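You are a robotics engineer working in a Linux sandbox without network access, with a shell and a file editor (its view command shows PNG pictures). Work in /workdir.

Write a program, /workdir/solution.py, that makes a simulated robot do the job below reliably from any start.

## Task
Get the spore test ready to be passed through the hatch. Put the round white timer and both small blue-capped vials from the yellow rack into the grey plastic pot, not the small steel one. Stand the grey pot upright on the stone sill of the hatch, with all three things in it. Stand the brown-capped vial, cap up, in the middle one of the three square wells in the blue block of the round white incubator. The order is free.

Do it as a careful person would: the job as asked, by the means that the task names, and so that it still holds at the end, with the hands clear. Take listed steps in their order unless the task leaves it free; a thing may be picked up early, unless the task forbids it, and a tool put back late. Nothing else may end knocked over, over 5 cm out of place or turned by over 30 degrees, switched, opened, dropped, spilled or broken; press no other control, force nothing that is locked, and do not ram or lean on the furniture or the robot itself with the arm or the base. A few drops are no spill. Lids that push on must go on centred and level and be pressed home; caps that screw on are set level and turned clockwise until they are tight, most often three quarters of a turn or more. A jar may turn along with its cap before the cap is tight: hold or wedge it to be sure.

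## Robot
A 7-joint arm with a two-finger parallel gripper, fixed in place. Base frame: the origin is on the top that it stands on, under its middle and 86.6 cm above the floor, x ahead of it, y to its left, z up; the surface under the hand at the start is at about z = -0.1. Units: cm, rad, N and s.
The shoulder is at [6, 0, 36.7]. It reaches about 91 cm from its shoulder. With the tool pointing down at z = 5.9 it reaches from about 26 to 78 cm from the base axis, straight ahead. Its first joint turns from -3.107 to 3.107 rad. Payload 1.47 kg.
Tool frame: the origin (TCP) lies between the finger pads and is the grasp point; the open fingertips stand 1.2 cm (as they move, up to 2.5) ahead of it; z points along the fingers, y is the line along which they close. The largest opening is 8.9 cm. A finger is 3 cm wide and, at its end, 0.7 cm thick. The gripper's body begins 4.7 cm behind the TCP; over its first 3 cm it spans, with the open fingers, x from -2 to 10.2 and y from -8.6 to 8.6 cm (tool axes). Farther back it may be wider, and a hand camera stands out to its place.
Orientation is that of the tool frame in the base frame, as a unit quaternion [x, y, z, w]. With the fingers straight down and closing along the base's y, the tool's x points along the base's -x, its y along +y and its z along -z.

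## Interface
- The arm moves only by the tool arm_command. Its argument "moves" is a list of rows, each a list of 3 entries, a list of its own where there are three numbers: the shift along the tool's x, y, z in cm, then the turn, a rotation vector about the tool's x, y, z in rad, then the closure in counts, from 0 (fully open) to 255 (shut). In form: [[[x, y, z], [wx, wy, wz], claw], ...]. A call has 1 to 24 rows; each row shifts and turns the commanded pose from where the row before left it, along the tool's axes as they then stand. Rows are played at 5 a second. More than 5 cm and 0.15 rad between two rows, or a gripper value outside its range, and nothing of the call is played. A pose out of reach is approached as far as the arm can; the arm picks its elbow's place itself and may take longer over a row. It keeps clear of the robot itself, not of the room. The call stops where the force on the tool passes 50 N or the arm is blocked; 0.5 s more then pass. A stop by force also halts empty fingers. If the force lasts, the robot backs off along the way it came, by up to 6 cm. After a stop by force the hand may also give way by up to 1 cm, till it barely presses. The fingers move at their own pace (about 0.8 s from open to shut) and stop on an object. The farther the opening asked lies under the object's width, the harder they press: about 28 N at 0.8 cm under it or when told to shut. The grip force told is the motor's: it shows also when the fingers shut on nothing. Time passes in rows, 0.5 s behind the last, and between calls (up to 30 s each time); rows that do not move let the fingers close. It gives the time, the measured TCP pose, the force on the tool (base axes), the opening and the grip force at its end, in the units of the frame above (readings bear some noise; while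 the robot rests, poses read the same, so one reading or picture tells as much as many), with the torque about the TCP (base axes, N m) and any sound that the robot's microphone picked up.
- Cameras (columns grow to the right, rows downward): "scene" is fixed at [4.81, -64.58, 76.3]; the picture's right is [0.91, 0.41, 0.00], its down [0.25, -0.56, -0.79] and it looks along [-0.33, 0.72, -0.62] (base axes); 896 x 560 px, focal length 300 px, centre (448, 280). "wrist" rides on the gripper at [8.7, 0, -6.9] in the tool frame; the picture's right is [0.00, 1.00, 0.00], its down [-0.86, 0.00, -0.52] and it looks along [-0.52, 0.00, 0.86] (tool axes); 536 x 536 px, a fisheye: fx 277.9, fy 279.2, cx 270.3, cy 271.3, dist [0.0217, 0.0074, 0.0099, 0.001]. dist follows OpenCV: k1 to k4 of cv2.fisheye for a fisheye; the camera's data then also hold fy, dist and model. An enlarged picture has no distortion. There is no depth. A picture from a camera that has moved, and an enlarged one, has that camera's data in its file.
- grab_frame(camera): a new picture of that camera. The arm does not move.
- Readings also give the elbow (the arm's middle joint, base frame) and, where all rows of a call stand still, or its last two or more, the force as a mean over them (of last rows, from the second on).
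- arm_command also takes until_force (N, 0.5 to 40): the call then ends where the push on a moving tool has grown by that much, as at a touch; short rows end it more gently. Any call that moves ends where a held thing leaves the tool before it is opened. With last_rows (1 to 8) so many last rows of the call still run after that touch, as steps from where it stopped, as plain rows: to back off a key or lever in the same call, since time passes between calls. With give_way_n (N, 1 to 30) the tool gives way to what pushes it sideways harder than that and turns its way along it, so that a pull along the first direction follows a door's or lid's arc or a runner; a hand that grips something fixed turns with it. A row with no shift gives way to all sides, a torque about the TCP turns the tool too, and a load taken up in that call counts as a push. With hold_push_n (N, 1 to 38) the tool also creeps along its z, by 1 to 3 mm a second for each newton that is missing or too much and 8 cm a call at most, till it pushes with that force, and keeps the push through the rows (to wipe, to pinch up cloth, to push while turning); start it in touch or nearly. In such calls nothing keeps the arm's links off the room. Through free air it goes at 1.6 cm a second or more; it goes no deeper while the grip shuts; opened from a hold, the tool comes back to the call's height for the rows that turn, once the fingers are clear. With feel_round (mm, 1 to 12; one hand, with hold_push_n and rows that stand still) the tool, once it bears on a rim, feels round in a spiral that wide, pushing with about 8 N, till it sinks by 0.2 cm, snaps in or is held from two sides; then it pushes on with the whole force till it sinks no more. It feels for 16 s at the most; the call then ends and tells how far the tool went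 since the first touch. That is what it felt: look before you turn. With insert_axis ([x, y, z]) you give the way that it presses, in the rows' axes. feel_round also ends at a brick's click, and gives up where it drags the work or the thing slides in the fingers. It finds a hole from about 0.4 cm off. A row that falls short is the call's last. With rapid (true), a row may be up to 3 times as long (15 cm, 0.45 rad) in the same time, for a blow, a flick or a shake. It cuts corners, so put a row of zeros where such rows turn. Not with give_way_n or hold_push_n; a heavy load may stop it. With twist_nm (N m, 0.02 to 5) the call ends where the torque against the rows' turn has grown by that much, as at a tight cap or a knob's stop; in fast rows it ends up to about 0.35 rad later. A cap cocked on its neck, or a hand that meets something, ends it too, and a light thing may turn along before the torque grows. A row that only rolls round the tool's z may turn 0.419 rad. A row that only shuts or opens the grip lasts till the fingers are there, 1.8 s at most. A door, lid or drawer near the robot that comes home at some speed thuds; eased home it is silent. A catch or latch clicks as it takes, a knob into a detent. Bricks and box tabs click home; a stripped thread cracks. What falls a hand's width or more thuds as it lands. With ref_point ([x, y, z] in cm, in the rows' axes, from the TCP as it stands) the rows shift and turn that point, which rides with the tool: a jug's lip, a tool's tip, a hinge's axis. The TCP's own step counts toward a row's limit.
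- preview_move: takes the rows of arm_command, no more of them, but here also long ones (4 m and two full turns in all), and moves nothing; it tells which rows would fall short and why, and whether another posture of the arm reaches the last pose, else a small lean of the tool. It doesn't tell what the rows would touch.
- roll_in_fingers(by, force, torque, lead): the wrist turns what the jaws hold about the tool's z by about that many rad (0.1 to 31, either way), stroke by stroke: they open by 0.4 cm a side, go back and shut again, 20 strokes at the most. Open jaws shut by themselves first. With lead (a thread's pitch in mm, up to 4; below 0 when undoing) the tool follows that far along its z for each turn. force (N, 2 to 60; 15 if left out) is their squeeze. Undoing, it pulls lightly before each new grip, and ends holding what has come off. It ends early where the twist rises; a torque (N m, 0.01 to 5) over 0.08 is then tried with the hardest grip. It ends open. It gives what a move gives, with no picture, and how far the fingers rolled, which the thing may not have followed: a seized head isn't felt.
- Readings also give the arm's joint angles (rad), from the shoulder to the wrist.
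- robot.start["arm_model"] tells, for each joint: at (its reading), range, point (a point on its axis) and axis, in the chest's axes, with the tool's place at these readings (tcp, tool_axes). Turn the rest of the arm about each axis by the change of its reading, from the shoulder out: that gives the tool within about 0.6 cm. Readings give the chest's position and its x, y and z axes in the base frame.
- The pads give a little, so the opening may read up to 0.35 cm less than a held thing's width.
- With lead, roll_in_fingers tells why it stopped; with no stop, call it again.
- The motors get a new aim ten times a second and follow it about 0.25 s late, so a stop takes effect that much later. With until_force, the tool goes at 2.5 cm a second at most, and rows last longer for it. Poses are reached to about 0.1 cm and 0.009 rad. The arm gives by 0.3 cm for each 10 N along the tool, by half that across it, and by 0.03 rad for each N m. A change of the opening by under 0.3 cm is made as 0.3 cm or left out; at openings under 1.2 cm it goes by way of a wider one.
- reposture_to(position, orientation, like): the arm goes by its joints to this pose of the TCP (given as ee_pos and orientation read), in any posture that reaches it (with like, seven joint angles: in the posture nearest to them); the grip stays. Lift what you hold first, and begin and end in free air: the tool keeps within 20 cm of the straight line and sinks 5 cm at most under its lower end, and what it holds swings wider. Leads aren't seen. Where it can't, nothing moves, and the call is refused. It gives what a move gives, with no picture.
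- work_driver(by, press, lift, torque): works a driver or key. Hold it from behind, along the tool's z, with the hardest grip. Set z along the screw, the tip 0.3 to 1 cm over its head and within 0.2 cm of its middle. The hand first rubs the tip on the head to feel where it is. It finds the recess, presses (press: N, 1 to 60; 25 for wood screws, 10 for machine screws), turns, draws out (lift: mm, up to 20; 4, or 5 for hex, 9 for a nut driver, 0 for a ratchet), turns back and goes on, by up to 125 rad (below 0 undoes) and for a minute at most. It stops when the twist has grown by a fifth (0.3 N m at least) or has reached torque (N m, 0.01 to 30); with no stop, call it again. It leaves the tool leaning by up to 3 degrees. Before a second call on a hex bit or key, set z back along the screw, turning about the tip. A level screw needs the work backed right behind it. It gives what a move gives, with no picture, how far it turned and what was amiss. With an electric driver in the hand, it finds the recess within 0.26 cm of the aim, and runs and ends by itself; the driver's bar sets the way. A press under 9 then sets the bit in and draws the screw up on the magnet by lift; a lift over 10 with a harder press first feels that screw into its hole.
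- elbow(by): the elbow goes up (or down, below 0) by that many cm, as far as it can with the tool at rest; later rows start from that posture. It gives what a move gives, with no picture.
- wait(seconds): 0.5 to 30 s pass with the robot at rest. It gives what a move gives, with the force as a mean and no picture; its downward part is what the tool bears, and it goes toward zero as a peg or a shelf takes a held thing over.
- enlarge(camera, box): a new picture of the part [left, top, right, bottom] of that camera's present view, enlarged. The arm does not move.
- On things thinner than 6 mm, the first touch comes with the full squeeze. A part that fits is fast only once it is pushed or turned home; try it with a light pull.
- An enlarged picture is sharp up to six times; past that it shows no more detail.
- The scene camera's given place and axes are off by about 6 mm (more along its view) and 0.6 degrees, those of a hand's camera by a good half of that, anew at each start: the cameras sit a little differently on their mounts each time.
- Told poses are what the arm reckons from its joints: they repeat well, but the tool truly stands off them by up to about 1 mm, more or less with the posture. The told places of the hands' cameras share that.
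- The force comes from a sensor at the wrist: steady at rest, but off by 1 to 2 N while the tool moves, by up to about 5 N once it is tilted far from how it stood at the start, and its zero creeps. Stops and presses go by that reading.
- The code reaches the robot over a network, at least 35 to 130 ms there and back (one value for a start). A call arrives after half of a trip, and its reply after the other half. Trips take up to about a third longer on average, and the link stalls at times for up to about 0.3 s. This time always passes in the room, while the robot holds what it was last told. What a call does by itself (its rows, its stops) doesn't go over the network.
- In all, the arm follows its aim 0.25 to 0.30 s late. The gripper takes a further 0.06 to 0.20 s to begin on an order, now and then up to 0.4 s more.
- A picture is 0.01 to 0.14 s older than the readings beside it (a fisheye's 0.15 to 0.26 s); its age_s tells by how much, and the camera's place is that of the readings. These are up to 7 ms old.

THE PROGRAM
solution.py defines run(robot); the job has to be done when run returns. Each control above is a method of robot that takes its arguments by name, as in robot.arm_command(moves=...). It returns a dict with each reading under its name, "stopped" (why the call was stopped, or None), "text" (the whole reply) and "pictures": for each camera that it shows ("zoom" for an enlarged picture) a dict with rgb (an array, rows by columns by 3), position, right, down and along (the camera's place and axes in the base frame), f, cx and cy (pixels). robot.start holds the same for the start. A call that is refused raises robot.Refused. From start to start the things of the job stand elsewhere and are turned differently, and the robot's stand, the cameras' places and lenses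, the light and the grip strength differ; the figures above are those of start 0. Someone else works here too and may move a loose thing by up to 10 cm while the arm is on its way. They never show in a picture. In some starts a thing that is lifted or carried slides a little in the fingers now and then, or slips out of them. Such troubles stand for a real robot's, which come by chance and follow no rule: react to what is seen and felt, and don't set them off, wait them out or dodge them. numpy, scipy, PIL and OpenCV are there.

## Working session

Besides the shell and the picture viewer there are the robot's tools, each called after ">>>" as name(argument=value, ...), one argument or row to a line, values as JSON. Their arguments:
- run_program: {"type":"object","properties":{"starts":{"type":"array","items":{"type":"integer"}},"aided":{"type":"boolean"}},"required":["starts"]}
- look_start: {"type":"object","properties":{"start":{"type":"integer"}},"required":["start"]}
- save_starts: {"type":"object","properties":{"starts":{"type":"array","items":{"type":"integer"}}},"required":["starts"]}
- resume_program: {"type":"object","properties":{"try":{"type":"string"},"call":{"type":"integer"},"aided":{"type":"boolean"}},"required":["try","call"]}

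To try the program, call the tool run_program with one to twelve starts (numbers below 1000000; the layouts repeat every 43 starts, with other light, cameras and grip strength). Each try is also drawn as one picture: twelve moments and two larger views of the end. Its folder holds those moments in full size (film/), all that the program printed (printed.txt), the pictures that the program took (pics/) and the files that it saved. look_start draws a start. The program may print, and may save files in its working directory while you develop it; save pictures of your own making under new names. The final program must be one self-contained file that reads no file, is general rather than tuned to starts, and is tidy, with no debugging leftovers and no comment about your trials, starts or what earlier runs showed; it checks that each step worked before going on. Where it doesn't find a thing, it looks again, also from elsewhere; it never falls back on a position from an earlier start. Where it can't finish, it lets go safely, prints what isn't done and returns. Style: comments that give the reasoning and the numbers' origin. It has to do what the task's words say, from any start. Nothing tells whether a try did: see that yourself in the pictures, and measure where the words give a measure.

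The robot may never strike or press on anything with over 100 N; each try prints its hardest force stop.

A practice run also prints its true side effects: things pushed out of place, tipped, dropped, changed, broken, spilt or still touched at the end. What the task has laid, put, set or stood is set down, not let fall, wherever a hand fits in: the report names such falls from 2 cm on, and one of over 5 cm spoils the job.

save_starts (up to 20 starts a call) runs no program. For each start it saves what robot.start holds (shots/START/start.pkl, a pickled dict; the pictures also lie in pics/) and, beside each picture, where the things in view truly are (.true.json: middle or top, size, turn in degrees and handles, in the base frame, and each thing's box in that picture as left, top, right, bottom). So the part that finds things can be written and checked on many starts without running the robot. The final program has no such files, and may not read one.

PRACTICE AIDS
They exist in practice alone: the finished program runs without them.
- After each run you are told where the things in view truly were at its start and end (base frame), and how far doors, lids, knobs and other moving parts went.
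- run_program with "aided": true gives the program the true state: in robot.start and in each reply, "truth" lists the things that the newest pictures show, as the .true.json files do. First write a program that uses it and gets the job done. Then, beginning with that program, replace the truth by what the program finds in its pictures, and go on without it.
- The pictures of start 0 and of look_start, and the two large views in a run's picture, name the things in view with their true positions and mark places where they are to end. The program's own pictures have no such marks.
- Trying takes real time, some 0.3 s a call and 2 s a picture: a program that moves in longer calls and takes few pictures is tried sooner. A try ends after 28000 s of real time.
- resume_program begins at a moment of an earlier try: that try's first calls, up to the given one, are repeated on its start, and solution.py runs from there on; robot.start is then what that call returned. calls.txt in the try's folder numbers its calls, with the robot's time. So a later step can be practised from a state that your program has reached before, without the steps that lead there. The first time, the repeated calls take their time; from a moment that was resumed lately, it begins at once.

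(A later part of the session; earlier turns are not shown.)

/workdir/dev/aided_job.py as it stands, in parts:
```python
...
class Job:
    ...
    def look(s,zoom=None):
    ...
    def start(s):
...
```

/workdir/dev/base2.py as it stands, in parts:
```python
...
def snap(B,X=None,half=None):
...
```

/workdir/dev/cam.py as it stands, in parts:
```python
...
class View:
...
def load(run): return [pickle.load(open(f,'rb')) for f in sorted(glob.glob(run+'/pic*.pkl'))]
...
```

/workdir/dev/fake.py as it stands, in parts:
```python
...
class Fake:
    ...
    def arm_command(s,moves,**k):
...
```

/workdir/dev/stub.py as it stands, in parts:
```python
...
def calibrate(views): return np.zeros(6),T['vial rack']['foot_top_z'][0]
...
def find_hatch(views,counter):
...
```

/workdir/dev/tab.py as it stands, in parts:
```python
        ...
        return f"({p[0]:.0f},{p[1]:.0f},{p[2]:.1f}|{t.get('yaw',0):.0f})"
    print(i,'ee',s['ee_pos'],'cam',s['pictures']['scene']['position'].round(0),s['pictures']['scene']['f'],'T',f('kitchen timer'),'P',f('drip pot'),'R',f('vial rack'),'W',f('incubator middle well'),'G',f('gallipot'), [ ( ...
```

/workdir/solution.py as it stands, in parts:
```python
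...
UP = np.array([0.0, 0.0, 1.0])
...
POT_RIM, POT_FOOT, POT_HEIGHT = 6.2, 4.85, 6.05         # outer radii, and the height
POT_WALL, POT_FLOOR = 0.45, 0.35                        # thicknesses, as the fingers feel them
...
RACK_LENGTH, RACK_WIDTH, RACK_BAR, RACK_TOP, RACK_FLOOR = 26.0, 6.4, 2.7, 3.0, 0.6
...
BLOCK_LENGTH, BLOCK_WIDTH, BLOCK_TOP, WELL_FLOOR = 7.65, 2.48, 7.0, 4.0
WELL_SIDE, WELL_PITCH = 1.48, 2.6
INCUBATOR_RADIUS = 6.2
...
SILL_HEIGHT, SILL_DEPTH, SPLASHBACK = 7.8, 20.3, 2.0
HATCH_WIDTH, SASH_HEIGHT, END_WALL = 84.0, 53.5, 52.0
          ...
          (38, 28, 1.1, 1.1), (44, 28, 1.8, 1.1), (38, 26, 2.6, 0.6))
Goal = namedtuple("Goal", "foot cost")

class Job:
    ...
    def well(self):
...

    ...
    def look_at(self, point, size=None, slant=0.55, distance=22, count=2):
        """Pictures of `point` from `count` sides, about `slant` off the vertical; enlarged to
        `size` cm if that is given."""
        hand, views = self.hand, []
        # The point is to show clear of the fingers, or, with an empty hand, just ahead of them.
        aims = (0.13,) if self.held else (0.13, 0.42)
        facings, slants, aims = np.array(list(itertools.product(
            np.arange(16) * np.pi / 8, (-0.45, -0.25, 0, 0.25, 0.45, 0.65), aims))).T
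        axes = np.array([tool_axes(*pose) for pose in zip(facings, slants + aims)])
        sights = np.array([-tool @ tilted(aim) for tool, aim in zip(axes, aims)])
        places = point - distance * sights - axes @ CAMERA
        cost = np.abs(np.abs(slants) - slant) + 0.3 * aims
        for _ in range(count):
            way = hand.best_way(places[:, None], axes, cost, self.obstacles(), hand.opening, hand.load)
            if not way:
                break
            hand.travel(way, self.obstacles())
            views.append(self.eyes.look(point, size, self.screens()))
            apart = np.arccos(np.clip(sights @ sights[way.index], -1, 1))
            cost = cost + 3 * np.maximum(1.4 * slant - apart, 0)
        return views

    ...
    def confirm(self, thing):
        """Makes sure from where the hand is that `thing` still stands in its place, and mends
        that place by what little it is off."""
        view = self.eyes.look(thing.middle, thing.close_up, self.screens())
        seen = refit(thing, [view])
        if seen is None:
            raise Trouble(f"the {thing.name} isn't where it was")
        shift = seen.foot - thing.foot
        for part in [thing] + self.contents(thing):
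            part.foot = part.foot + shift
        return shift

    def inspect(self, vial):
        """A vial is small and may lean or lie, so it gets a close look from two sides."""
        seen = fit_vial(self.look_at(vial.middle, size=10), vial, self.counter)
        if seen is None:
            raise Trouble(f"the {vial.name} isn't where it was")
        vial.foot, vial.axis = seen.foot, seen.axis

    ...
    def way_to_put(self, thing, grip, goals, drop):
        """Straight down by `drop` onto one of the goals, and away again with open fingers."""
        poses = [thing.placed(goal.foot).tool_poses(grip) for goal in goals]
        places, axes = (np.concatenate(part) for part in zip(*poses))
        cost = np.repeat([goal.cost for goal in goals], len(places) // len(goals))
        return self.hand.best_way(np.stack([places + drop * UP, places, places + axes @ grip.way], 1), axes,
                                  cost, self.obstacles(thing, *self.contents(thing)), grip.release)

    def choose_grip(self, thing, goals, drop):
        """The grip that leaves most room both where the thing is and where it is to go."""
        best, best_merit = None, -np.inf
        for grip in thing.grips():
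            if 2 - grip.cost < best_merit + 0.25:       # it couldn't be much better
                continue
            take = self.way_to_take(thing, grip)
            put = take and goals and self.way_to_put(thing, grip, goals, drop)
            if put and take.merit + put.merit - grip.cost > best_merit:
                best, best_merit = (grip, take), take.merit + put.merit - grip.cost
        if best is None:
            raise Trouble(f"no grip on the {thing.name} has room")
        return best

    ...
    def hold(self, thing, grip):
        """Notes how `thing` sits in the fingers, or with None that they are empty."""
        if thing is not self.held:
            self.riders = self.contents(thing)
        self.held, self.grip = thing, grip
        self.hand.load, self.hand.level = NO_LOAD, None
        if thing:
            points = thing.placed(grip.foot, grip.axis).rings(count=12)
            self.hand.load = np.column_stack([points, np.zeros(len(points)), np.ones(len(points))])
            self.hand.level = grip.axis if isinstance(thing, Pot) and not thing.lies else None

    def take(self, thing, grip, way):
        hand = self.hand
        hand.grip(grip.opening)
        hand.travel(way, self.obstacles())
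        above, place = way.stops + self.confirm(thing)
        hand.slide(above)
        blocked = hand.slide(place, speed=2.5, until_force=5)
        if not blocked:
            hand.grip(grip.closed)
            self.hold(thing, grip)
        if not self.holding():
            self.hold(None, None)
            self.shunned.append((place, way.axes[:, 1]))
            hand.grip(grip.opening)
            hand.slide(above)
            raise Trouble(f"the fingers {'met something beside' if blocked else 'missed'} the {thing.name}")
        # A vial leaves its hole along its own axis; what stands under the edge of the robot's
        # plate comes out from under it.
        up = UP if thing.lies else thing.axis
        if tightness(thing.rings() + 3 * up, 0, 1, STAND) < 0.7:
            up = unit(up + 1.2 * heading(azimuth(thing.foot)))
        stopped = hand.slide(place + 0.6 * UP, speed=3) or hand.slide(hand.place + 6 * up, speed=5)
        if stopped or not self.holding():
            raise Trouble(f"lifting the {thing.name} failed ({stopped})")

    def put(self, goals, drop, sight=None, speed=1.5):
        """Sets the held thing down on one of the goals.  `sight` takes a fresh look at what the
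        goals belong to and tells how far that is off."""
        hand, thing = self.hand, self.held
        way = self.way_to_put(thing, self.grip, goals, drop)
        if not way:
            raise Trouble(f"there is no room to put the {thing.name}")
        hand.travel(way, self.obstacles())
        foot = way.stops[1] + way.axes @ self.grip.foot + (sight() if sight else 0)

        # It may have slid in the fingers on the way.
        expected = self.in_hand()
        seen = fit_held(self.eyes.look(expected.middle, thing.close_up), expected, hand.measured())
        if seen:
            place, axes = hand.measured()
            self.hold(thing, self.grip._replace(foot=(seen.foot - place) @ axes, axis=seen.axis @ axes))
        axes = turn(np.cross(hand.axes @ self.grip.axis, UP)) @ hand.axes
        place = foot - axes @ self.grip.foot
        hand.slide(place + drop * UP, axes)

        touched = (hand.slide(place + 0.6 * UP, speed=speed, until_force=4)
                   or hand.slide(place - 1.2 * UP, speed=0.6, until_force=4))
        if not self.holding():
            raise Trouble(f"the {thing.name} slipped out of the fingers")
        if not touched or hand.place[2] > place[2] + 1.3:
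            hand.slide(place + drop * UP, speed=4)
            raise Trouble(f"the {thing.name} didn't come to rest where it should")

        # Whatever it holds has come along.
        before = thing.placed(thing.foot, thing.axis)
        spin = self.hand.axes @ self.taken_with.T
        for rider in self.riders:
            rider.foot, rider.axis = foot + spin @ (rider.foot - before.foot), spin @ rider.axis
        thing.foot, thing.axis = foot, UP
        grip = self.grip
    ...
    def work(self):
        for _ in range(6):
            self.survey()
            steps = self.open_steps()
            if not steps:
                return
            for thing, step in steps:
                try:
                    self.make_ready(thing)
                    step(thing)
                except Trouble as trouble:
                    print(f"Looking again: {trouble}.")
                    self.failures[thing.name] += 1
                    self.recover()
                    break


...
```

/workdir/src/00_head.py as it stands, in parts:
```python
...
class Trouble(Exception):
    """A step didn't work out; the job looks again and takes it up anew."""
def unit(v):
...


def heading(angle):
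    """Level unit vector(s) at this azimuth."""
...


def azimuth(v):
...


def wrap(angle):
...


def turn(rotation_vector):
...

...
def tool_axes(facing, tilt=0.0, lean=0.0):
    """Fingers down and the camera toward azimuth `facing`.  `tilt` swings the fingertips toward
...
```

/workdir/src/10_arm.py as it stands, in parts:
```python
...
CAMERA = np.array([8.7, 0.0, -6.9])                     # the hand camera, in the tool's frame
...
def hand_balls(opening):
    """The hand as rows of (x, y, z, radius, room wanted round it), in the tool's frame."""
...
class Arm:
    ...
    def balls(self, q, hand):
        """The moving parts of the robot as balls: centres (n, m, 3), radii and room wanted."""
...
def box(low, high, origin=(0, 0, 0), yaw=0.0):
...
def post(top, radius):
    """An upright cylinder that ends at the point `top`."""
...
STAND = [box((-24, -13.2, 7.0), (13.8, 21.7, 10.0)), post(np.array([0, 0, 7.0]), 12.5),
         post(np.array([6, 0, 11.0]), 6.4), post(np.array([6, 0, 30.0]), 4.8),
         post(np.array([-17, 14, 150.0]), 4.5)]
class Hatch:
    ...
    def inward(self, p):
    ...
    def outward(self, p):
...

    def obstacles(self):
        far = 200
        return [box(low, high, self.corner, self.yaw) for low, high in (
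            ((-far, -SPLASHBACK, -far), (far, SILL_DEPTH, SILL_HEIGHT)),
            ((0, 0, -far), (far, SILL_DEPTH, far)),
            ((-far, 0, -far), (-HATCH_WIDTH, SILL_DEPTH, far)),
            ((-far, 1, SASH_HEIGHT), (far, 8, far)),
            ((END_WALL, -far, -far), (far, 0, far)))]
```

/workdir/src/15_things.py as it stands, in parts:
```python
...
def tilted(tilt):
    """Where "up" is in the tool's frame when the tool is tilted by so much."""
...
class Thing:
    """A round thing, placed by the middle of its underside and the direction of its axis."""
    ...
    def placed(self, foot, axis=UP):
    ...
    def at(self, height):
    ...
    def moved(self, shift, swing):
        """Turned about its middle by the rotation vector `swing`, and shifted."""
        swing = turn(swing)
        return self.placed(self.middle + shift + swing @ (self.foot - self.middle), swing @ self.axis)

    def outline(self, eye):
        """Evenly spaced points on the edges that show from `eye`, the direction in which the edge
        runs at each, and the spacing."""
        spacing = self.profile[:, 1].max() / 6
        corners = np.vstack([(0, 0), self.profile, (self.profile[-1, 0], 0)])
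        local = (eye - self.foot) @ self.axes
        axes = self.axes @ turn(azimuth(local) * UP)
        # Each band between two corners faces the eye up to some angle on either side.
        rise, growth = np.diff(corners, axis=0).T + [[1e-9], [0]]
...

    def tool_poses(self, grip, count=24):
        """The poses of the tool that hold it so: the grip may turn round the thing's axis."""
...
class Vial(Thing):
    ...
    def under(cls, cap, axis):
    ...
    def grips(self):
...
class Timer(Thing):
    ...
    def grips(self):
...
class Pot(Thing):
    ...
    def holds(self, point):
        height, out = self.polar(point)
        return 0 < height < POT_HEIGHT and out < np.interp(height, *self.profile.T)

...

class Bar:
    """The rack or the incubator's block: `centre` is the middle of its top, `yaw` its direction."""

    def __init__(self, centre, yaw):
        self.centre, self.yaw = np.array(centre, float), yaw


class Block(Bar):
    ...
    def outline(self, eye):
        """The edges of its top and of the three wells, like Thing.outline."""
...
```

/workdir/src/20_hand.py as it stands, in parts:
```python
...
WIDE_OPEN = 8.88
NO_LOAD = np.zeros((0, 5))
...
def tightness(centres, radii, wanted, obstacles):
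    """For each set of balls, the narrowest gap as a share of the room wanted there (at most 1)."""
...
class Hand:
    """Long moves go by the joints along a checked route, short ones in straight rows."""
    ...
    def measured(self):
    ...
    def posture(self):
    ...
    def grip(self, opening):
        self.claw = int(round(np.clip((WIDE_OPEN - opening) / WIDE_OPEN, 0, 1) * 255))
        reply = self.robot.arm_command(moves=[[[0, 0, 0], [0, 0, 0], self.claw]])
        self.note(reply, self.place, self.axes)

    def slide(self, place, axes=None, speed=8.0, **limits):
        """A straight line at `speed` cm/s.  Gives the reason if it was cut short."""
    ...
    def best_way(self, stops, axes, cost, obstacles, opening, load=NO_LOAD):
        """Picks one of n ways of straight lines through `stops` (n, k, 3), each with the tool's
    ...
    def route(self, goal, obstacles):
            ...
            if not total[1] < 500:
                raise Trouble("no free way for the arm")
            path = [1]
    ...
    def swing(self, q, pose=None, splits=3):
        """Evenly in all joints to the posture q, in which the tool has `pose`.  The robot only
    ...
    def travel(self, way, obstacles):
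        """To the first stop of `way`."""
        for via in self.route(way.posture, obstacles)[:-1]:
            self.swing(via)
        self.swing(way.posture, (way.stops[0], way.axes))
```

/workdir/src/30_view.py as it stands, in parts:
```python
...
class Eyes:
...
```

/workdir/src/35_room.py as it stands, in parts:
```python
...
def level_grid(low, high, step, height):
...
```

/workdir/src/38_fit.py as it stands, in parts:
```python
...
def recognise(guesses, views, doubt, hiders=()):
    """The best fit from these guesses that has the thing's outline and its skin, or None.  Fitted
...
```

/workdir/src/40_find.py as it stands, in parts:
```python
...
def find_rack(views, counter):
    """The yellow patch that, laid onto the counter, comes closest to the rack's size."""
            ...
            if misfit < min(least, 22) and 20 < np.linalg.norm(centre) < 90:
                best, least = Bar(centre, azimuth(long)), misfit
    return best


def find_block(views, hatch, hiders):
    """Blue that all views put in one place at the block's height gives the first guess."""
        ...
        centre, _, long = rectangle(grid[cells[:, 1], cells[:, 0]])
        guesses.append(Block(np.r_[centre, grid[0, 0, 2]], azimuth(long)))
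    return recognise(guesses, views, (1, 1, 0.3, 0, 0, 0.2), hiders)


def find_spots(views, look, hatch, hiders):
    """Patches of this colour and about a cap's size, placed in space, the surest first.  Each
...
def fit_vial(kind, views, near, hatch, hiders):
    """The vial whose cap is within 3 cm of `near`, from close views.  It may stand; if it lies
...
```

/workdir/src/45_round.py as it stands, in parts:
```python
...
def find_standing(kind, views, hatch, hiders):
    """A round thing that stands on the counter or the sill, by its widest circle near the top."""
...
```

```bash
cd /workdir && cp -r src dev/src_old && cat > src/50_job.py <<'EOF'


# ---------------------------------------------------------------------------- what is where

# Where the first pictures are taken from: distance from the shoulder toward the rack, height, and
# the hand's facing and tilt.  The rack stands on the open counter, so there is room above it even
# before the walls are known, and the turns between the pictures calibrate the camera.
OVERVIEW = ((36, 25, 0.0, 0.1), (36, 26, -2.2, 0.7), (56, 18, -0.3, 0.7),
            (56, 26, 1.7, 1.1), (32, 26, 1.3, 1.0), (40, 26, 2.7, 0.7))
WANTED = {Block: 1, Pot: 1, Timer: 1, BrownVial: 1, BlueVial: 2}


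class Scene:
    """What the robot has seen of the room, and the looks by which it learns more."""

    def __init__(self, robot):
        self.robot, self.hand = robot, Hand(robot)
        self.eyes = Eyes(robot, self.hand)
        self.bearing = self.hatch = self.rack = None
        self.corridor = []                              # stands in for the room until that is found
        self.things = []
        self.held = self.grip = None
        self.riders = []                                # what lies in the held thing

    def all(self, kind):
        return [thing for thing in self.things if isinstance(thing, kind)]

    def one(self, kind):
        return next(iter(self.all(kind)), None)

    def missing(self):
        return [kind for kind, count in WANTED.items() if len(self.all(kind)) < count]

    def contents(self, thing):
        return [other for other in self.things
                if isinstance(thing, Pot) and other is not thing and thing.holds(other.middle)]

    def in_hand(self):
        place, axes = self.hand.measured()
        return self.held.placed(place + axes @ self.grip.foot, axes @ self.grip.axis)

    def obstacles(self, *without):
        gone = [*without, self.held, *self.riders]
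        return (STAND + (self.hatch.obstacles() if self.hatch else self.corridor)
                + [thing.distance for thing in [self.rack] + self.things if thing and thing not in gone])

    # ------------------------------------------------------------------------ taking pictures

    def go(self, place, axes):
        """Tells whether the hand could go there."""
        way = self.hand.best_way(place[None, None], axes[None], np.zeros(1), self.obstacles(), WIDE_OPEN)
        return bool(way) and self.hand.travel(way, self.obstacles())

    def hover(self, reach, height, facing, tilt):
        return self.go(self.hand.arm.shoulder * [1, 1, 0] + reach * heading(self.bearing) + height * UP,
                       tool_axes(self.bearing + facing, tilt))

    def overview(self, twist=0.0):
        views = []
        for reach, height, facing, tilt in OVERVIEW:
            if self.hover(reach, height, facing + twist, tilt):
                self.hand.grip(WIDE_OPEN)
                views.append(self.eyes.snap())
        return views

    def look_at(self, point, size=None, slant=0.55, distance=22, count=2):
        """Pictures of `point` from `count` sides, about `slant` off the vertical; enlarged to
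        `size` cm if that is given."""
        hand, views = self.hand, []
        # The point is to show either well clear of the fingers or just ahead of them.
        facings, slants, aims = np.array(list(itertools.product(
            np.arange(16) * np.pi / 8, (-0.45, -0.25, 0, 0.25, 0.45, 0.65), (0.13, 0.42)))).T
        axes = np.array([tool_axes(*pose) for pose in zip(facings, slants + aims)])
        sights = np.array([-tool @ tilted(aim) for tool, aim in zip(axes, aims)])
        places = point - distance * sights - axes @ CAMERA
        cost = np.abs(np.abs(slants) - slant) + 0.3 * aims
        for _ in range(count + 2):
            way = len(views) < count and hand.best_way(places[:, None], axes, cost, self.obstacles(), hand.opening)
            if not way:
                break
            if hand.travel(way, self.obstacles()):
                views.append(self.eyes.look(point, size))
            apart = np.arccos(np.clip(sights @ sights[way.index], -1, 1))
            cost = cost + 3 * np.maximum(1.4 * slant - apart, 0)
        return views

    # ------------------------------------------------------------------------ finding

    def get_bearings(self):
        """The rack lies along the counter.  Until the room is found, the arm keeps above all
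        things, and strays no farther from that line than it already is or the overview needs."""
        hand = self.hand
        rack = find_rack([View(picture) for picture in self.robot.start["pictures"].values()], 0)
        for _ in range(3):
            if not rack:                                # a quarter turn on the spot shows more
                hand.slide(hand.place, turn(np.pi / 2 * UP) @ hand.axes, until_force=10)
                rack = find_rack([self.eyes.snap()], 0)
        if not rack:
            raise Trouble("the yellow rack doesn't show")
        self.bearing = azimuth(rack.middle - hand.arm.shoulder)
        centres, radii, wanted = hand.arm.balls(hand.posture[None], hand_balls(hand.opening))
        self.corridor = [lambda p: p[..., 2] - 10]
        for side in heading(rack.yaw + np.array([0.5, -0.5]) * np.pi):
            limit = max((centres @ side + radii + wanted).max(), rack.middle @ side + 31)
            self.corridor.append(lambda p, side=side, limit=limit: limit - p @ side)

    def find_room(self, views):
        found = calibrate(views)
        if found:
            self.eyes.fix, counter = found
            self.hatch = find_hatch(views, counter, self.bearing)
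        return self.hatch

    def note(self, thing):
        """Takes a newly found thing in place of the one of its kind that was known."""
        if thing:
            self.things = [other for other in self.things if type(other) is not type(thing)] + [thing]

    def find_things(self, views):
        self.rack, self.things = find_rack(views, self.hatch.corner[2]) or self.rack, []
        self.note(find_block(views, self.hatch, self.obstacles()))
        for kind in Pot, Timer, SteelPot:
            self.note(find_standing(kind, views, self.hatch, self.obstacles()))
        # The wells and the pot only show what is in them from close above.
        for thing in self.all((Block, Pot)):
            close = self.look_at(thing.middle, thing.close_up, slant=0.3, distance=19)
            self.note(recognise([thing], close, (0.6, 0.6, 0.3, 0, 0, 0.1), self.obstacles(thing)))
            views = views + close
        if not self.one(Timer):
            self.note(find_standing(Timer, views, self.hatch, self.obstacles()))
        for kind in BrownVial, BlueVial:
            self.find_vials(kind, views)

    def find_vials(self, kind, views):
        """A blue cap in the pot needs no closer look.  Lest one in there count twice, caps that
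        plainly show outside it go first."""
        def packed(cap):
            return kind is BlueVial and any(pot.holds(cap) for pot in self.all(Pot))

        spots = find_spots(views, kind.skin[0], self.hatch, self.obstacles())[:WANTED[kind] + 3]
        for _, cap in sorted(spots, key=lambda spot: -min(spot[0], 2 if packed(spot[1]) else np.inf)):
            known = self.all(kind)
            if len(known) < WANTED[kind] and all(np.linalg.norm(cap - vial.cap) > 1.1 for vial in known):
                vial = kind.under(cap, UP) if packed(cap) else self.inspect(kind, cap)
                self.things += [vial] if vial else []

    def inspect(self, kind, cap):
        """A vial is small and may lean or lie, so it gets a close look from two sides."""
        return fit_vial(kind, self.look_at(cap - 1.5 * UP, size=12), cap, self.hatch, self.obstacles())

    def survey(self):
        """Finds everything afresh.  What doesn't show is looked for along the counter and the sill."""
        if self.bearing is None:
            self.get_bearings()
        views = self.overview()
        if not (self.hatch or self.find_room(views) or self.find_room(views + self.overview(0.5))):
            raise Trouble("the counter and the hatch don't show")
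        self.find_things(views)
        if self.missing():
            for y, x in itertools.product((-48, -20, 6), range(-70, 50, 22)):
                views += self.look_at(self.hatch.outward([x, y, 4]), slant=0.25, distance=28, count=1)
            self.find_things(views)

    def confirm(self, thing):
        """Makes sure from where the hand is that `thing` still stands in its place, and mends
        that place by what little it is off."""
        view = self.eyes.look(thing.middle, thing.close_up, [self.in_hand().rings()] if self.held else [])
        seen = recognise([thing], [view], (0.4, 0.4, 0, 0, 0, 0), self.obstacles(thing))
        if seen is None:
            raise Trouble(f"the {thing.name} isn't where it was")
        shift = seen.middle - thing.middle
        for part in [thing] + self.contents(thing):
            part.foot = part.foot + shift
        return shift


# ---------------------------------------------------------------------------- the job

Goal = namedtuple("Goal", "foot cost")
PATIENCE = 6                                            # tries for each thing


class Job(Scene):
    def __init__(self, robot):
        super().__init__(robot)
        self.failures = Counter()
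        self.shunned = []                               # grasps that failed: (place, closing line)
        self.taken_with = None                          # the tool's axes as it took the held thing

    # ------------------------------------------------------------------------ choosing a grip

    def way_to_take(self, thing, grip):
        places, axes = thing.tool_poses(grip)
        cost = 0.5 * np.abs(axes[:, 2, 1] - (0 if thing.lies else grip.axis[1]))
        for place, line in self.shunned:
            cost += 0.4 * (np.linalg.norm(places - place, axis=1) < 4) * (np.abs(axes[:, :, 1] @ line) > 0.85)
        return self.hand.best_way(np.stack([places + axes @ grip.way, places], 1), axes, cost,
                                  self.obstacles(thing), grip.opening)

    def way_to_put(self, thing, grip, goals, drop):
        """Straight down by `drop` onto one of the goals, and away again with open fingers."""
        if not goals:
            return None
        poses = [thing.placed(goal.foot).tool_poses(grip) for goal in goals]
        places, axes = (np.concatenate(part) for part in zip(*poses))
        cost = np.repeat([goal.cost for goal in goals], len(places) // len(goals))
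        return self.hand.best_way(np.stack([places + drop * UP, places, places + axes @ grip.way], 1), axes,
                                  cost, self.obstacles(thing, *self.contents(thing)), grip.release)

    def choose_grip(self, thing, goals, drop):
        """The grip that leaves most room both where the thing is and where it is to go."""
        best, best_merit = None, -np.inf
        for grip in thing.grips():
            if 2 - grip.cost < best_merit + 0.25:       # it couldn't be much better
                continue
            take = self.way_to_take(thing, grip)
            put = take and self.way_to_put(thing, grip, goals, drop)
            if put and take.merit + put.merit - grip.cost > best_merit:
                best, best_merit = (grip, take), take.merit + put.merit - grip.cost
        if best is None:
            raise Trouble(f"no grip on the {thing.name} has room")
        return best

    # ------------------------------------------------------------------------ taking and putting

    def holding(self):
        return bool(self.held) and self.held.width[0] < self.hand.opening < self.held.width[1]

    def hold(self, thing, grip):
        """Notes how `thing` sits in the fingers, or with None that they are empty."""
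        self.held, self.grip, self.riders, self.taken_with = thing, grip, self.contents(thing), self.hand.axes
        self.hand.load, self.hand.level = NO_LOAD, None
        if thing:
            points = thing.placed(grip.foot, grip.axis).rings(count=12)
            self.hand.load = np.column_stack([points, np.zeros(len(points)), np.full(len(points), 1.8)])
            self.hand.level = grip.axis if isinstance(thing, Pot) and not thing.lies else None

    def let_go(self, opening):
        hand, way = self.hand, self.grip.way
        hand.grip(opening)
        self.hold(None, None)
        hand.slide(hand.place + hand.axes @ way, speed=4)

    def approach(self, way):
        if not self.hand.travel(way, self.obstacles()):
            raise Trouble("there is no free way for the arm")

    def take(self, thing, grip, way):
        hand = self.hand
        hand.grip(grip.opening)
        self.approach(way)
        above, place = way.stops + self.confirm(thing)
        hand.slide(above)
        blocked = hand.slide(place, speed=2.5, until_force=5)
        if not blocked:
            hand.grip(grip.closed)
        self.hold(thing, grip)
        if blocked or not self.holding():
            self.shunned.append((place, way.axes[:, 1]))
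            self.let_go(grip.opening)
            raise Trouble(f"the fingers {'met something beside' if blocked else 'missed'} the {thing.name}")
        # A vial leaves its hole along its own axis; what stands under the edge of the robot's
        # plate comes out from under it.
        up = UP if thing.lies else thing.axis
        if tightness(thing.rings() + 3 * up, 0, 1, STAND) < 0.7:
            up = unit(up + 1.2 * heading(azimuth(thing.foot)))
        stopped = hand.slide(place + 0.6 * UP, speed=3) or hand.slide(hand.place + 6 * up, speed=5)
        if stopped or not self.holding():
            raise Trouble(f"lifting the {thing.name} failed ({stopped or 'it slipped'})")

    def put(self, goals, drop, onto=None):
        """Sets the held thing down on one of the goals, which belong to the thing `onto`."""
        hand, thing = self.hand, self.held
        way = self.way_to_put(thing, self.grip, goals, drop)
        if not way:
            raise Trouble(f"there is no room to put the {thing.name}")
        self.approach(way)
        above, place, _ = way.stops + (self.confirm(onto) if onto else 0)
        hand.slide(above)
        # A stop comes 0.3 s late, so the hand creeps wherever it may touch.
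        snug = isinstance(onto, Block)
        touched = (hand.slide(place + 1.0 * UP, speed=0.6 if snug else 1.5, until_force=4)
                   or hand.slide(place - 1.2 * UP, speed=0.6, until_force=4))
        if not self.holding():
            raise Trouble(f"the {thing.name} slipped out of the fingers")
        # It touches early by as much as it has slid in the fingers; on a rim, by 3 cm or more.
        if not touched or hand.place[2] > place[2] + 2:
            hand.slide(above, speed=4)
            raise Trouble(f"the {thing.name} didn't come to rest where it should")

        foot, spin = place + way.axes @ self.grip.foot, hand.axes @ self.taken_with.T
        for rider in self.riders:
            rider.foot, rider.axis = foot + spin @ (rider.foot - thing.foot), spin @ rider.axis
        thing.foot, thing.axis = foot, UP
        self.let_go(self.grip.release)

    def carry(self, thing, goals, drop, onto=None):
        self.take(thing, *self.choose_grip(thing, goals, drop))
        self.put(goals, drop, onto)
        self.confirm(thing)

    def free_spots(self, thing):
        """Bare places on the counter, well in from its edges and near where the thing is."""
        spots = self.hatch.outward(level_grid((-24, 12 - COUNTER_DEPTH), (30, -10), 2, 0).reshape(-1, 3))
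        others = self.obstacles(thing, *self.contents(thing))
        rings = Thing(0 * UP).rings([(1.5, share * (thing.profile[:, 1].max() + 3)) for share in (0.3, 0.65, 1)])
        spots = spots[tightness(spots[:, None] + rings, 0, 1, others) > 0.9]
        away = np.linalg.norm((spots - thing.foot)[:, :2], axis=1)
        return [Goal(spots[k], 0.01 * away[k]) for k in np.argsort(away)[:60:5]]

    def set_aside(self, thing):
        self.carry(thing, self.free_spots(thing), 3.0)

    def free_hand(self):
        """What the hand still holds goes back where it stood, or else to a bare place; it comes
        down from above all things, as one of them may have been moved."""
        hand, thing = self.hand, self.held
        for goals in [Goal(thing.foot, 0)] * (not thing.lies), self.free_spots(thing):
            if self.holding():
                with contextlib.suppress(Trouble):
                    self.put(goals, 8.0)
        if self.holding():                              # as a last resort, right where it is
            hand.slide(hand.place - 40 * UP, speed=1.5, until_force=4)
        if self.held:
            self.let_go(self.grip.release)

    # ------------------------------------------------------------------------ the steps

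    def incubate(self, vial):
        block = self.one(Block)
        self.carry(vial, [Goal(block.foot, 0)], BLOCK_TOP - WELL_FLOOR + 2, block)

    def pack(self, thing):
        # The timer goes to one side of the pot's floor.  That leaves a sickle for the vials, the
        # first of which keeps off its widest place, so that the second finds room as well.
        pot, timer = self.one(Pot), self.one(Timer)
        inside = self.contents(pot)
        radii = (1.2,) if thing is timer else (3.5, 3.75)
        goals = []
        for radius, angle in itertools.product(radii, np.arange(36) * np.pi / 18):
            foot = pot.at(POT_FLOOR) + radius * heading(angle)
            gap = min([other.distance(thing.placed(foot).rings()).min() for other in inside], default=1)
            cost = max(0.7 - gap, 0)
            if inside == [timer]:
                cost += 2 * abs(abs(wrap(angle - azimuth(pot.foot - timer.foot))) - 0.35)
            goals.append(Goal(foot, cost))
        if inside:
            goals = sorted(goals, key=lambda goal: goal.cost)[:30]
        self.carry(thing, goals, POT_HEIGHT + 2, pot)

    def shelve(self, pot):
        # Near the jamb the sill is in easy reach; the pot goes well in from its edge.
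        goals = [Goal(self.hatch.outward([x, 12, SILL_HEIGHT]), 0.01 * abs(x + 20)) for x in (-14, -20, -26, -32)]
        self.carry(pot, goals, 2.5)

    def open_steps(self):
        """What is left to do, in order, as (thing, step, what the step achieves)."""
        steps = [(vial, self.incubate, "standing in the middle well")
                 for vial in self.all(BrownVial) for block in self.all(Block) if not block.holds(vial)]
        for pot in self.all(Pot):
            loose = [thing for thing in self.all(Timer) + self.all(BlueVial) if thing not in self.contents(pot)]
            if loose and self.hatch.inward(pot.foot)[2] > 1:    # under the sash the hand has no room
                steps.append((pot, self.set_aside, "filled"))
            steps += [(thing, self.pack, "in the grey pot") for thing in loose]
            if loose or not self.hatch.bears(pot):
                steps.append((pot, self.shelve, "standing on the sill"))
        return steps

    def work(self):
        """Looks, does what is left, and looks again, until a look finds nothing left to do."""
        while self.failures[None] < PATIENCE:
            thing = None
            try:
                self.survey()
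                steps = [step for step in self.open_steps() if self.failures[step[0].name] < PATIENCE]
                if not steps:
                    break
                for thing, step, _ in steps:
                    self.failures[thing.name] += 1 / WANTED[type(thing)]
                    if thing.lies:                      # what has fallen over is first stood up
                        self.set_aside(thing)
                    step(thing)
            except Trouble as trouble:
                print(f"Looking again: {trouble}.")
                self.failures[None] += thing is None
                if self.held:
                    self.free_hand()
        with contextlib.suppress(Trouble):
            if self.hatch:
                self.hover(*OVERVIEW[0])
        for kind in self.missing():
            print(f"Not done: the {kind.name} wasn't found.")
        for thing, _, state in self.open_steps():
            print(f"Not done: the {thing.name} isn't {state}.")


def run(robot):
    Job(robot).work()
EOF
python - <<'EOF'
import re
p='/workdir/src/15_things.py'; s=open(p).read()
a=s.index('class Bar:'); 
s=s[:a]+'''class Rack:
    """`middle` is that of its top, `yaw` its direction."""

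    def __init__(self, middle, yaw):
        self.middle, self.yaw = middle, yaw

    def distance(self, p):
        """From its narrow bar with the holes, or from its wide foot."""
        return np.minimum(*(box((-RACK_LENGTH / 2, -width / 2, -RACK_TOP), (RACK_LENGTH / 2, width / 2, top),
                                self.middle, self.yaw)(p)
                            for width, top in ((RACK_BAR, 0), (RACK_WIDTH, RACK_FLOOR - RACK_TOP - 0.5))))


class Block:
    """The incubator's blue block: `foot` is the floor of its middle well, `yaw` its direction."""

    name, skin, close_up = "incubator", ("blue",), 12

    def __init__(self, foot, yaw):
        self.foot, self.yaw = foot, yaw

    @property
    def middle(self):
        return self.foot + (BLOCK_TOP - WELL_FLOOR) * UP

    def distance(self, p):
        return post(self.middle, INCUBATOR_RADIUS)(p)

    def holds(self, vial):
        # The well lets a vial lean by 13 degrees at most, which puts its cap 0.9 off the middle.
        off = vial.cap - vial.placed(self.foot).cap
        return np.linalg.norm(off[:2]) < 1.1 and abs(off[2]) < 0.9 and not vial.lies

    def skin_points(self):
        spots = itertools.product(WELL_PITCH * np.arange(-1, 1.5, 0.5), (-1, 1), [0])
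        return self.middle + np.array(list(spots)) @ turn(self.yaw * UP).T

    def moved(self, shift, swing):
        return Block(self.foot + shift, self.yaw + swing[2])

'''+s[s.index('    def outline(self, eye):\n        """The edges of its top'):].replace('self.centre','self.middle')
s=s.replace('''        far = 200
        return [box(low, high, self.corner, self.yaw) for low, high in (
''','''        # The counter is told half a centimetre low, as fingertips must come close to it.
        far = 200
        return [box(low, high, self.corner, self.yaw) for low, high in (
            ((-far, -far, -far), (far, far, -0.5)),
''')
s=s.replace('''    def obstacles(self):
        # The counter''','''    def bears(self, pot):
        x, y, z = self.inward(pot.foot)
        return (pot.axis[2] > 0.99 and abs(z - SILL_HEIGHT) < 1
                and -HATCH_WIDTH + 8 < x < -8 and POT_FOOT + 2 < y < SILL_DEPTH - POT_FOOT)

    def obstacles(self):
        # The counter''')
s=s.replace('''        return 0 < height < POT_HEIGHT and out < np.interp(height, *self.profile.T)''','''        return -2 < height < POT_HEIGHT + 0.5 and out < np.interp(height, *self.profile.T)''')
open(p,'w').write(s)
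p='/workdir/src/40_find.py'; s=open(p).read()
s=s.replace('Bar(centre, azimuth(long))','Rack(centre, azimuth(long))').replace('Block(np.r_[centre, grid[0, 0, 2]], azimuth(long))','Block(np.r_[centre, hatch.corner[2] + WELL_FLOOR], azimuth(long))')
open(p,'w').write(s)
p='/workdir/src/20_hand.py'; s=open(p).read()
s=s.replace('''                raise Trouble("no free way for the arm")''','''                return []''')
s=s.replace('''        """To the first stop of `way`."""
        for via in self.route(way.posture, obstacles)[:-1]:
            self.swing(via)
        self.swing(way.posture, (way.stops[0], way.axes))''','''        """To the first stop of `way`.  Tells whether there was a route."""
        route = self.route(way.posture, obstacles)
        for k, via in enumerate(route, 1):
            self.swing(via, (way.stops[0], way.axes) if k == len(route) else None)
        return len(route) > 0''')
s=s.replace('''        self.claw = int(round(np.clip((WIDE_OPEN - opening) / WIDE_OPEN, 0, 1) * 255))
        reply = self.robot.arm_command(moves=[[[0, 0, 0], [0, 0, 0], self.claw]])
        self.note(reply, self.place, self.axes)''','''        claw, self.claw = self.claw, int(round(np.clip((WIDE_OPEN - opening) / WIDE_OPEN, 0, 1) * 255))
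        if claw != self.claw:
            self.note(self.robot.arm_command(moves=[[[0, 0, 0], [0, 0, 0], self.claw]]), self.place, self.axes)''')
open(p,'w').write(s)
EOF
python - <<'EOF'
import json
for t in json.load(open('/workdir/shots/1/pics/000_scene.true.json'))['things']: print(str(t)[:420])
EOF
```

```text
{'name': 'kitchen timer', 'centre': [10.9, -41.4, 1.6], 'size': [6.2, 6.2, 3.4], 'yaw': 53.0, 'tilt': 0, 'foot_top_z': [-0.1, 3.3], 'box': [368, 261, 398, 281]}
{'name': 'drip pot', 'centre': [30.3, -5.6, 2.9], 'size': [12.4, 12.4, 6.1], 'yaw': -143.0, 'tilt': 0, 'foot_top_z': [-0.1, 5.9], 'box': [509, 159, 562, 211]}
{'name': 'blue-capped control spore vial', 'centre': [29.2, -39.6, 3.3], 'size': [1.2, 1.2, 5.6], 'yaw': -46.0, 'tilt': 0, 'foot_top_z': [0.5, 6.1], 'box': [459, 284, 466, 298]}
{'name': 'blue-capped processed spore vial', 'centre': [32.1, -42.6, 3.3], 'size': [1.2, 1.2, 5.6], 'yaw': -46.0, 'tilt': 0, 'foot_top_z': [0.5, 6.1], 'box': [465, 304, 472, 318]}
{'name': 'hatch sill', 'top': [35.7, 26.0, 7.7], 'size': [72.0, 14.0], 'yaw': -46.0}
{'name': 'brown-capped processed spore vial', 'centre': [26.3, -36.5, 3.3], 'size': [1.2, 1.2, 5.6], 'yaw': -46.0, 'tilt': 0, 'foot_top_z': [0.5, 6.1], 'box': [454, 266, 460, 280]}
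{'name': 'incubator middle well', 'top': [62.9, -51.8, 3.9], 'size': [1.5, 1.5], 'yaw': -46.0}
{'name': 'vial rack', 'centre': [30.6, -41.1, 1.4], 'size': [26.0, 6.4, 3.0], 'yaw': -46.0, 'tilt': 0, 'foot_top_z': [-0.1, 2.9], 'box': [435, 252, 499, 376]}
{'name': 'dial', 'centre': [10.9, -41.4, 4.7], 'moves': 'turns', 'axis': [0.0, 0.0, -1.0], 'pivot': [10.9, -41.4, 3.8], 'now': 0.0, 'shut_open': [0.0, 355.0], 'box': [364, 243, 396, 274]}
```

```bash
cd /workdir && mkdir -p old && mv dev/p??.png dev/t[1-9].py dev/t1[0-8].py dev/aided_job.py dev/base*.py dev/stub.py old/ 2>/dev/null; cat > dev/log.py <<'EOF'

# ---- development harness: logs pictures, finder calls and truth
import pickle, time, sys, copy
np.set_printoptions(precision=2,suppress=True,linewidth=200)
BLUE=['blue-capped control spore vial','blue-capped processed spore vial']; BROWN='brown-capped processed spore vial'
NAMES={'grey pot':['drip pot'],'timer':['kitchen timer'],'steel pot':['gallipot'],'blue-capped vial':BLUE,'brown-capped vial':[BROWN],'incubator':['incubator middle well']}
T={}; SUM=[]; PICS=[]; CALLS=[]; JOB=[None]; GUARD=[False]; DEPTH=[0]
def stack(k=2):
    f=sys._getframe(k); out=[]
    while f and len(out)<9: out.append(f.f_code.co_name); f=f.f_back
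    return out
class Log:
    def __init__(s,robot):
        s._r=robot; s.start=robot.start; s.Refused=robot.Refused; s.n=0; s.clock=0
        T.update({t['name']:t for t in robot.start.get('truth') or []})
    def __getattr__(s,n):
        def f(**k):
            r=getattr(s._r,n)(**k); s.n+=1; s.clock=r.get('clock',s.clock); J=JOB[0]
            if J and J.held: s.busy=[J.held]+J.riders
            for t in r.get('truth') or []:
                o=T.get(t['name'])
                if o and 'centre' in t and t['name']!='dial':
                    d=np.linalg.norm(np.subtract(t['centre'],o['centre']))
                    if d>0.7 and not ('blue' in t['name'] and np.hypot(*np.subtract(t['centre'],T['drip pot']['centre'])[:2])<6) and not any(t['name'] in NAMES[x.name] for x in s.busy): print('   ! %s moved %.1f t=%s call %d'%(t['name'],d,s.clock,s.n),t['centre'],t['tilt'])
                T[t['name']]=dict(t,n=s.n)
            if J and not J.held and r.get('pictures'): s.busy=[]
            snd=[l for l in r['text'].split('\n') if 'sound' in l]
            if (r.get('stopped') and 'as was asked' not in r['stopped']) or snd: print('   [%s] call %d t=%s'%(n,s.n,s.clock),(r['stopped'] or '')[:50],r.get('ft_force'),snd)
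            return r
        return f
    busy=[]
def ser(o):
    if isinstance(o,View): return ('view',getattr(o,'index',None),o.place.copy(),o.axes.copy())
    if isinstance(o,type): return ('type',o.__name__)
    if isinstance(o,(Thing,Block,Rack,Hatch)): return ('obj',type(o).__name__,copy.deepcopy(vars(o)))
    if isinstance(o,list): return ('list',[ser(x) for x in o])
    if hasattr(o,'__self__'): return ('dist',ser(o.__self__))
    if callable(o): return ('closure',{k:copy.deepcopy(c.cell_contents) for k,c in zip(o.__code__.co_freevars,o.__closure__)})
    return ('raw',copy.deepcopy(o))
def tru(kind,n):
    t=T[n]
    if kind is Block: return Block(np.array(t['top'],float),np.radians(t['yaw']))
    c=np.array(t['centre'],float)
    if t['tilt']>30 and issubclass(kind,Vial):
        a=heading(np.radians(t['yaw'])); return kind(c-2.8*a,a)
    c[2]=t['foot_top_z'][0]; return kind(c)
def nearest(kind,p):
    c=[(n,tru(kind,n)) for n in NAMES[kind.name] if n in T]
    return min(c,key=lambda x:np.linalg.norm(x[1].middle-p)) if c else (None,None)
def guard(name,a,r,who):
    if not T or name in ('find_rack',): return r
    if name=='find_spots':
        kind=BlueVial if a[1]=='blue' else BrownVial; add=[]
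        for n in NAMES[kind.name]:
            if n in T and not any(np.linalg.norm(p-T[n]['centre'])<3.5 for _,p in r[:WANTED[kind]+3]): print('  MISS spot',n[:16],len(CALLS)-1); add.append((9,tru(kind,n).cap))
        return add+r if GUARD[0] else r
    kind,near,reach,tol={'find_block':lambda:(Block,0*UP,999,0.8),'find_standing':lambda:(a[0],0*UP,999,0.8),'fit_vial':lambda:(a[0],a[2],4.5,0.35),'recognise':lambda:(type(a[0][0]),a[0][0].middle,1.5,0.35)}[name]()
    n,t=nearest(kind,near)
    if t is None: return r
    if np.linalg.norm(t.middle-near)>reach: t=None
    if (t is None)!=(r is None) or (t and np.linalg.norm(t.middle-r.middle)>tol):
        print('  MISS',name[:8],who,n[:14],len(CALLS)-1,'none' if r is None else 'ghost' if t is None else r.middle-t.middle)
        if GUARD[0]: return t
    return r
def spy(name):
    f0=globals()[name]
    def f(*a):
        DEPTH[0]+=1
        try: r=f0(*a)
        finally: DEPTH[0]-=1
        if DEPTH[0]: return r
        st=stack(); CALLS.append(dict(name=name,args=[ser(x) for x in a],result=ser(r),truth=dict(T),stack=st,n=JOB[0].robot.n))
        return guard(name,a,r,st[1] if st[0]=='confirm' else '')
    globals()[name]=f
for _n in ('find_rack','find_block','find_standing','find_spots','fit_vial','recognise'): spy(_n)
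def wrap_job():
    take0,view0,go0=Job.take,Eyes.view,Job.let_go
    def take(s,thing,grip,way):
        take0(s,thing,grip,way); SUM.append('%s %.2f'%(thing.name[:5],s.hand.opening))
    def let_go(s,o):
        SUM.append('dz%.2f;'%(s.in_hand().foot[2]-s.held.foot[2])); go0(s,o)
    def view(s,picture,screens):
        v=view0(s,picture,screens); v.index=len(PICS); J=JOB[0]
        PICS.append(dict(n=J.robot.n,stack=stack(),opening=J.hand.opening,pose=J.hand.measured(),screens=list(screens),held=J.held and (J.held.name,J.grip.foot,J.grip.axis),truth=dict(T),clock=J.robot.clock))
        return v
    Job.take,Eyes.view,Job.let_go=take,view,let_go
wrap_job()
def run(robot):
    t=time.process_time(); L=Log(robot); J=JOB[0]=Job(L)
    try: J.work()
    finally:
        pickle.dump(dict(pics=PICS,calls=CALLS,fix=J.eyes.fix,hatch=ser(J.hatch)),open('log.pkl','wb')); print(*SUM,'end t',L.clock,'calls',L.n,'pics',len(PICS),'cpu %.0f'%(time.process_time()-t))
EOF
echo "GUARD[0]=True" > dev/guard.py
cat > dev/build.sh <<'EOF'
#!/bin/bash
cd /workdir
case $1 in
 guard) cat src/*.py dev/log.py dev/guard.py $2 > solution.py;;
 log) cat src/*.py dev/log.py $2 > solution.py;;
 *) cat src/*.py > solution.py;;
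esac
python -c "import ast;ast.parse(open('solution.py').read())"; wc -l solution.py
EOF
dev/build.sh guard; python -c "exec(open('solution.py').read())"
```

```text
1546 solution.py
```

>>> run_program(
  starts=[20,23],
  aided=true,
)

```text
start 20: the program crashed; ended at 402 s after 251 calls; force stops 0; side effects: vial rapid run was dropped, not set down; blue-capped processed spore vial was let fall 6 cm into its place; picture: runs/014_start20/film.png
truly, at the start (base frame, cm): kitchen timer middle [13.3, -24.9, 1.4], turned 25.0 degrees; drip pot middle [33.9, -0.8, 2.7], turned 70.0 degrees; blue-capped control spore vial middle [34.7, -38.0, 3.1], turned -46.0 degrees; blue-capped processed spore vial middle [37.6, -41.0, 3.1], turned -46.0 degrees; hatch sill top [41.2, 27.6, 7.5], turned -46.0 degrees; brown-capped processed spore vial middle [31.8, -34.9, 3.1], turned -46.0 degrees; incubator middle well top [68.4, -50.1, 3.7], turned -46.0 degrees; dial middle [13.3, -24.9, 4.4], turned to 0.0 degrees (shut 0.0, open 355.0); vial rack middle [36.1, -39.5, 1.2], turned -46.0 degrees
truly, at the end (base frame, cm): kitchen timer middle [37.4, -8.2, 1.8], turned 174.0 degrees; drip pot middle [37.8, -6.9, 2.7], turned 143.0 degrees; blue-capped processed spore vial middle [40.3, -5.5, 1.7], turned -96.0 degrees; hatch sill top [41.2, 27.6, 7.5], turned -46.0 degrees; brown-capped processed spore vial middle [68.4, -50.1, 6.5], turned -31.0 degrees; incubator middle well top [68.4, -50.1, 3.7], turned -46.0 degrees; spore incubator middle [68.4, -50.1, 3.2], turned -46.0 degrees; spore incubator plug middle [68.8, -66.4, -0.3], turned 124.0 degrees; vial rack middle [36.1, -39.5, 1.2], turned -46.0 degrees; gallipot middle [58.3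, -28.0, 1.9], turned -46.0 degrees; spore incubator cord middle [82.1, -52.4, 0.2]
truly, parts that move: dial turns from 0 (shut) to 355 (open) degrees: 0 at the start, 0 to 0.1 on the way, 0 at the end
  MISS fit_vial  brown-capped p 9 [ 0.11 -0.39  0.8 ]
  MISS fit_vial  blue-capped co 11 [-0.09  0.13  0.66]
  MISS fit_vial  blue-capped pr 12 [-0.31  0.31  0.71]
  MISS recognis put drip pot 20 none
  MISS recognis put drip pot 23 none
  MISS recognis take drip pot 25 none
  MISS recognis carry drip pot 26 none
  MISS recognis  drip pot 33 none
  MISS recognis take drip pot 37 none
  MISS recognis carry drip pot 38 none
Looking again: no grip on the blue-capped vial has room.
  MISS find_sta  drip pot 41 none
  MISS recognis  drip pot 45 none
brown 1.22 dz0.18; timer 6.12 dz0.16; blue- 1.25 dz0.04; blue- 1.22 dz0.47; grey  0.76 dz0.08; grey  0.27 dz0.05; end t 401.4 calls 251 pics 56 cpu 21
Traceback (most recent call last):
  File "solution.py", line 1543, in run
    try: J.work()
         ~~~~~~^^
  File "solution.py", line 1430, in work
    steps = [step for step in self.open_steps() if self.failures[step[0].name] < PATIENCE]
                              ~~~~~~~~~~~~~~~^^
  File "solution.py", line 1420, in open_steps
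    if loose or not self.hatch.bears(pot):
                    ^^^^^^^^^^^^^^^^
AttributeError: 'Hatch' object has no attribute 'bears'

start 23: the program crashed; ended at 312 s after 203 calls; force stops 0; side effects: none; picture: runs/014_start23/film.png
truly, at the start (base frame, cm): kitchen timer middle [25.5, -15.8, 0.8], turned 119.0 degrees; drip pot middle [41.7, -8.6, 2.1], turned -60.0 degrees; blue-capped control spore vial middle [30.6, -40.0, 2.5], turned -45.0 degrees; blue-capped processed spore vial middle [33.6, -43.0, 2.5], turned -45.0 degrees; hatch sill top [36.1, 25.7, 6.9], turned -45.0 degrees; brown-capped processed spore vial middle [27.7, -37.0, 2.5], turned -45.0 degrees; incubator middle well top [64.5, -51.6, 3.1], turned -45.0 degrees; vial rack middle [32.1, -41.5, 0.6], turned -45.0 degrees; dial middle [25.5, -15.8, 3.9], turned to 0.0 degrees (shut 0.0, open 355.0)
truly, at the end (base frame, cm): kitchen timer middle [51.7, 10.6, 9.0], turned 61.0 degrees; drip pot middle [51.2, 9.2, 9.9], turned -74.0 degrees; blue-capped control spore vial middle [49.2, 6.4, 10.1], turned -2.0 degrees; blue-capped processed spore vial middle [51.6, 5.7, 10.1], turned 111.0 degrees; hatch sill top [36.1, 25.7, 6.9], turned -45.0 degrees; brown-capped processed spore vial middle [64.4, -51.6, 5.9], turned -26.0 degrees; incubator middle well top [64.5, -51.6, 3.1], turned -45.0 degrees; dial middle [51.7, 10.6, 12.1], turned to 0.4 degrees (shut 0.0, open 355.0); gallipot middle [54.1, -29.6, 1.3], turned -45.0 degrees
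truly, parts that move: dial turns from 0 (shut) to 355 (open) degrees: 0 at the start, 0 to 0.4 on the way, 0.4 at the end
  MISS fit_vial  brown-capped p 9 [-0.19  0.37 -0.76]
  MISS recognis put drip pot 23 none
  MISS recognis take drip pot 25 none
  MISS recognis carry drip pot 26 none
  MISS find_sta  kitchen timer 30 none
  MISS recognis  drip pot 33 none
brown 1.20 dz-0.02; timer 6.20 dz0.37; blue- 1.20 dz0.60; blue- 1.20 dz0.13; grey  0.92 dz0.05; end t 312.0 calls 203 pics 44 cpu 20
Traceback (most recent call last):
  File "solution.py", line 1543, in run
    try: J.work()
         ~~~~~~^^
  File "solution.py", line 1430, in work
    steps = [step for step in self.open_steps() if self.failures[step[0].name] < PATIENCE]
                              ~~~~~~~~~~~~~~~^^
  File "solution.py", line 1420, in open_steps
    if loose or not self.hatch.bears(pot):
                    ^^^^^^^^^^^^^^^^
AttributeError: 'Hatch' object has no attribute 'bears'
```

```bash
cd /workdir && grep -n "far = 200" -B3 -A5 src/15_things.py; sed -n '112,175p' runs/014_start20/calls.txt | cut -c1-110; ls runs/014_start20/pics | grep png | tr '\n' ' '
```

```text
112 188.2 s reposture_to
113 189.4 s wait
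114 189.5 s enlarge
115 190.4 s arm_command
116 193.6 s arm_command
117 195.1 s arm_command
118 196.1 s arm_command
119 197.9 s arm_command
120 201.6 s reposture_to
121 203.6 s reposture_to
122 204.7 s wait
123 204.8 s grab_frame
124 205.7 s arm_command
125 211.2 s arm_command
126 213.1 s arm_command
127 214.1 s arm_command
128 216.5 s arm_command
129 217.6 s wait
130 217.7 s enlarge
131 219.2 s arm_command
132 222.4 s reposture_to
133 223.5 s wait
134 223.7 s grab_frame
135 224.6 s arm_command
136 227.8 s arm_command
137 229.0 s arm_command
138 229.9 s arm_command
139 231.7 s arm_command
140 233.0 s reposture_to
141 234.7 s reposture_to
142 235.6 s arm_command
143 237.2 s arm_command
144 240.3 s arm_command
145 241.5 s arm_command
146 243.8 s arm_command
147 244.9 s wait
148 245.0 s grab_frame
149 246.8 s reposture_to
150 248.3 s reposture_to
151 249.9 s arm_command
152 251.0 s wait
153 251.2 s grab_frame
154 255.0 s reposture_to
155 256.1 s wait
156 256.2 s grab_frame
157 258.9 s reposture_to
158 261.5 s reposture_to
159 262.7 s wait
160 262.8 s grab_frame
161 264.8 s reposture_to
162 266.8 s reposture_to
163 267.9 s wait
164 268.0 s grab_frame
165 270.3 s reposture_to
166 271.4 s wait
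167 271.6 s grab_frame
168 273.6 s reposture_to
169 274.7 s wait
170 274.9 s grab_frame
171 280.9 s reposture_to
172 282.1 s wait
173 282.2 s enlarge
174 285.2 s reposture_to
175 286.3 s wait
000_scene.png 000_wrist.png 003_wrist.png 007_wrist.png 012_wrist.png 017_wrist.png 020_wrist.png 024_wrist.png 028_zoom.png 032_zoom.png 037_wrist.png 040_wrist.png 044_zoom.png 048_zoom.png 052_zoom.png 056_zoom.png 059_zoom.png 063_zoom.png 068_zoom.png 079_zoom.png 089_zoom.png 094_wrist.png 104_wrist.png 112_wrist.png 117_zoom.png 126_wrist.png 135_zoom.png 139_zoom.png 150_wrist.png 158_zoom.png 162_wrist.png 178_wrist.png 183_wrist.png 187_wrist.png 191_wrist.png 195_wrist.png 199_wrist.png 202_wrist.png 205_zoom.png 209_zoom.png 214_wrist.png 217_wrist.png 222_zoom.png 226_zoom.png 232_wrist.png 247_wrist.png 251_wrist.png 254_wrist.png 259_wrist.png 263_wrist.png 266_wrist.png 269_wrist.png 273_zoom.png 276_zoom.png 279_wrist.png 282_wrist.png 285_zoom.png 290_zoom.png 
```

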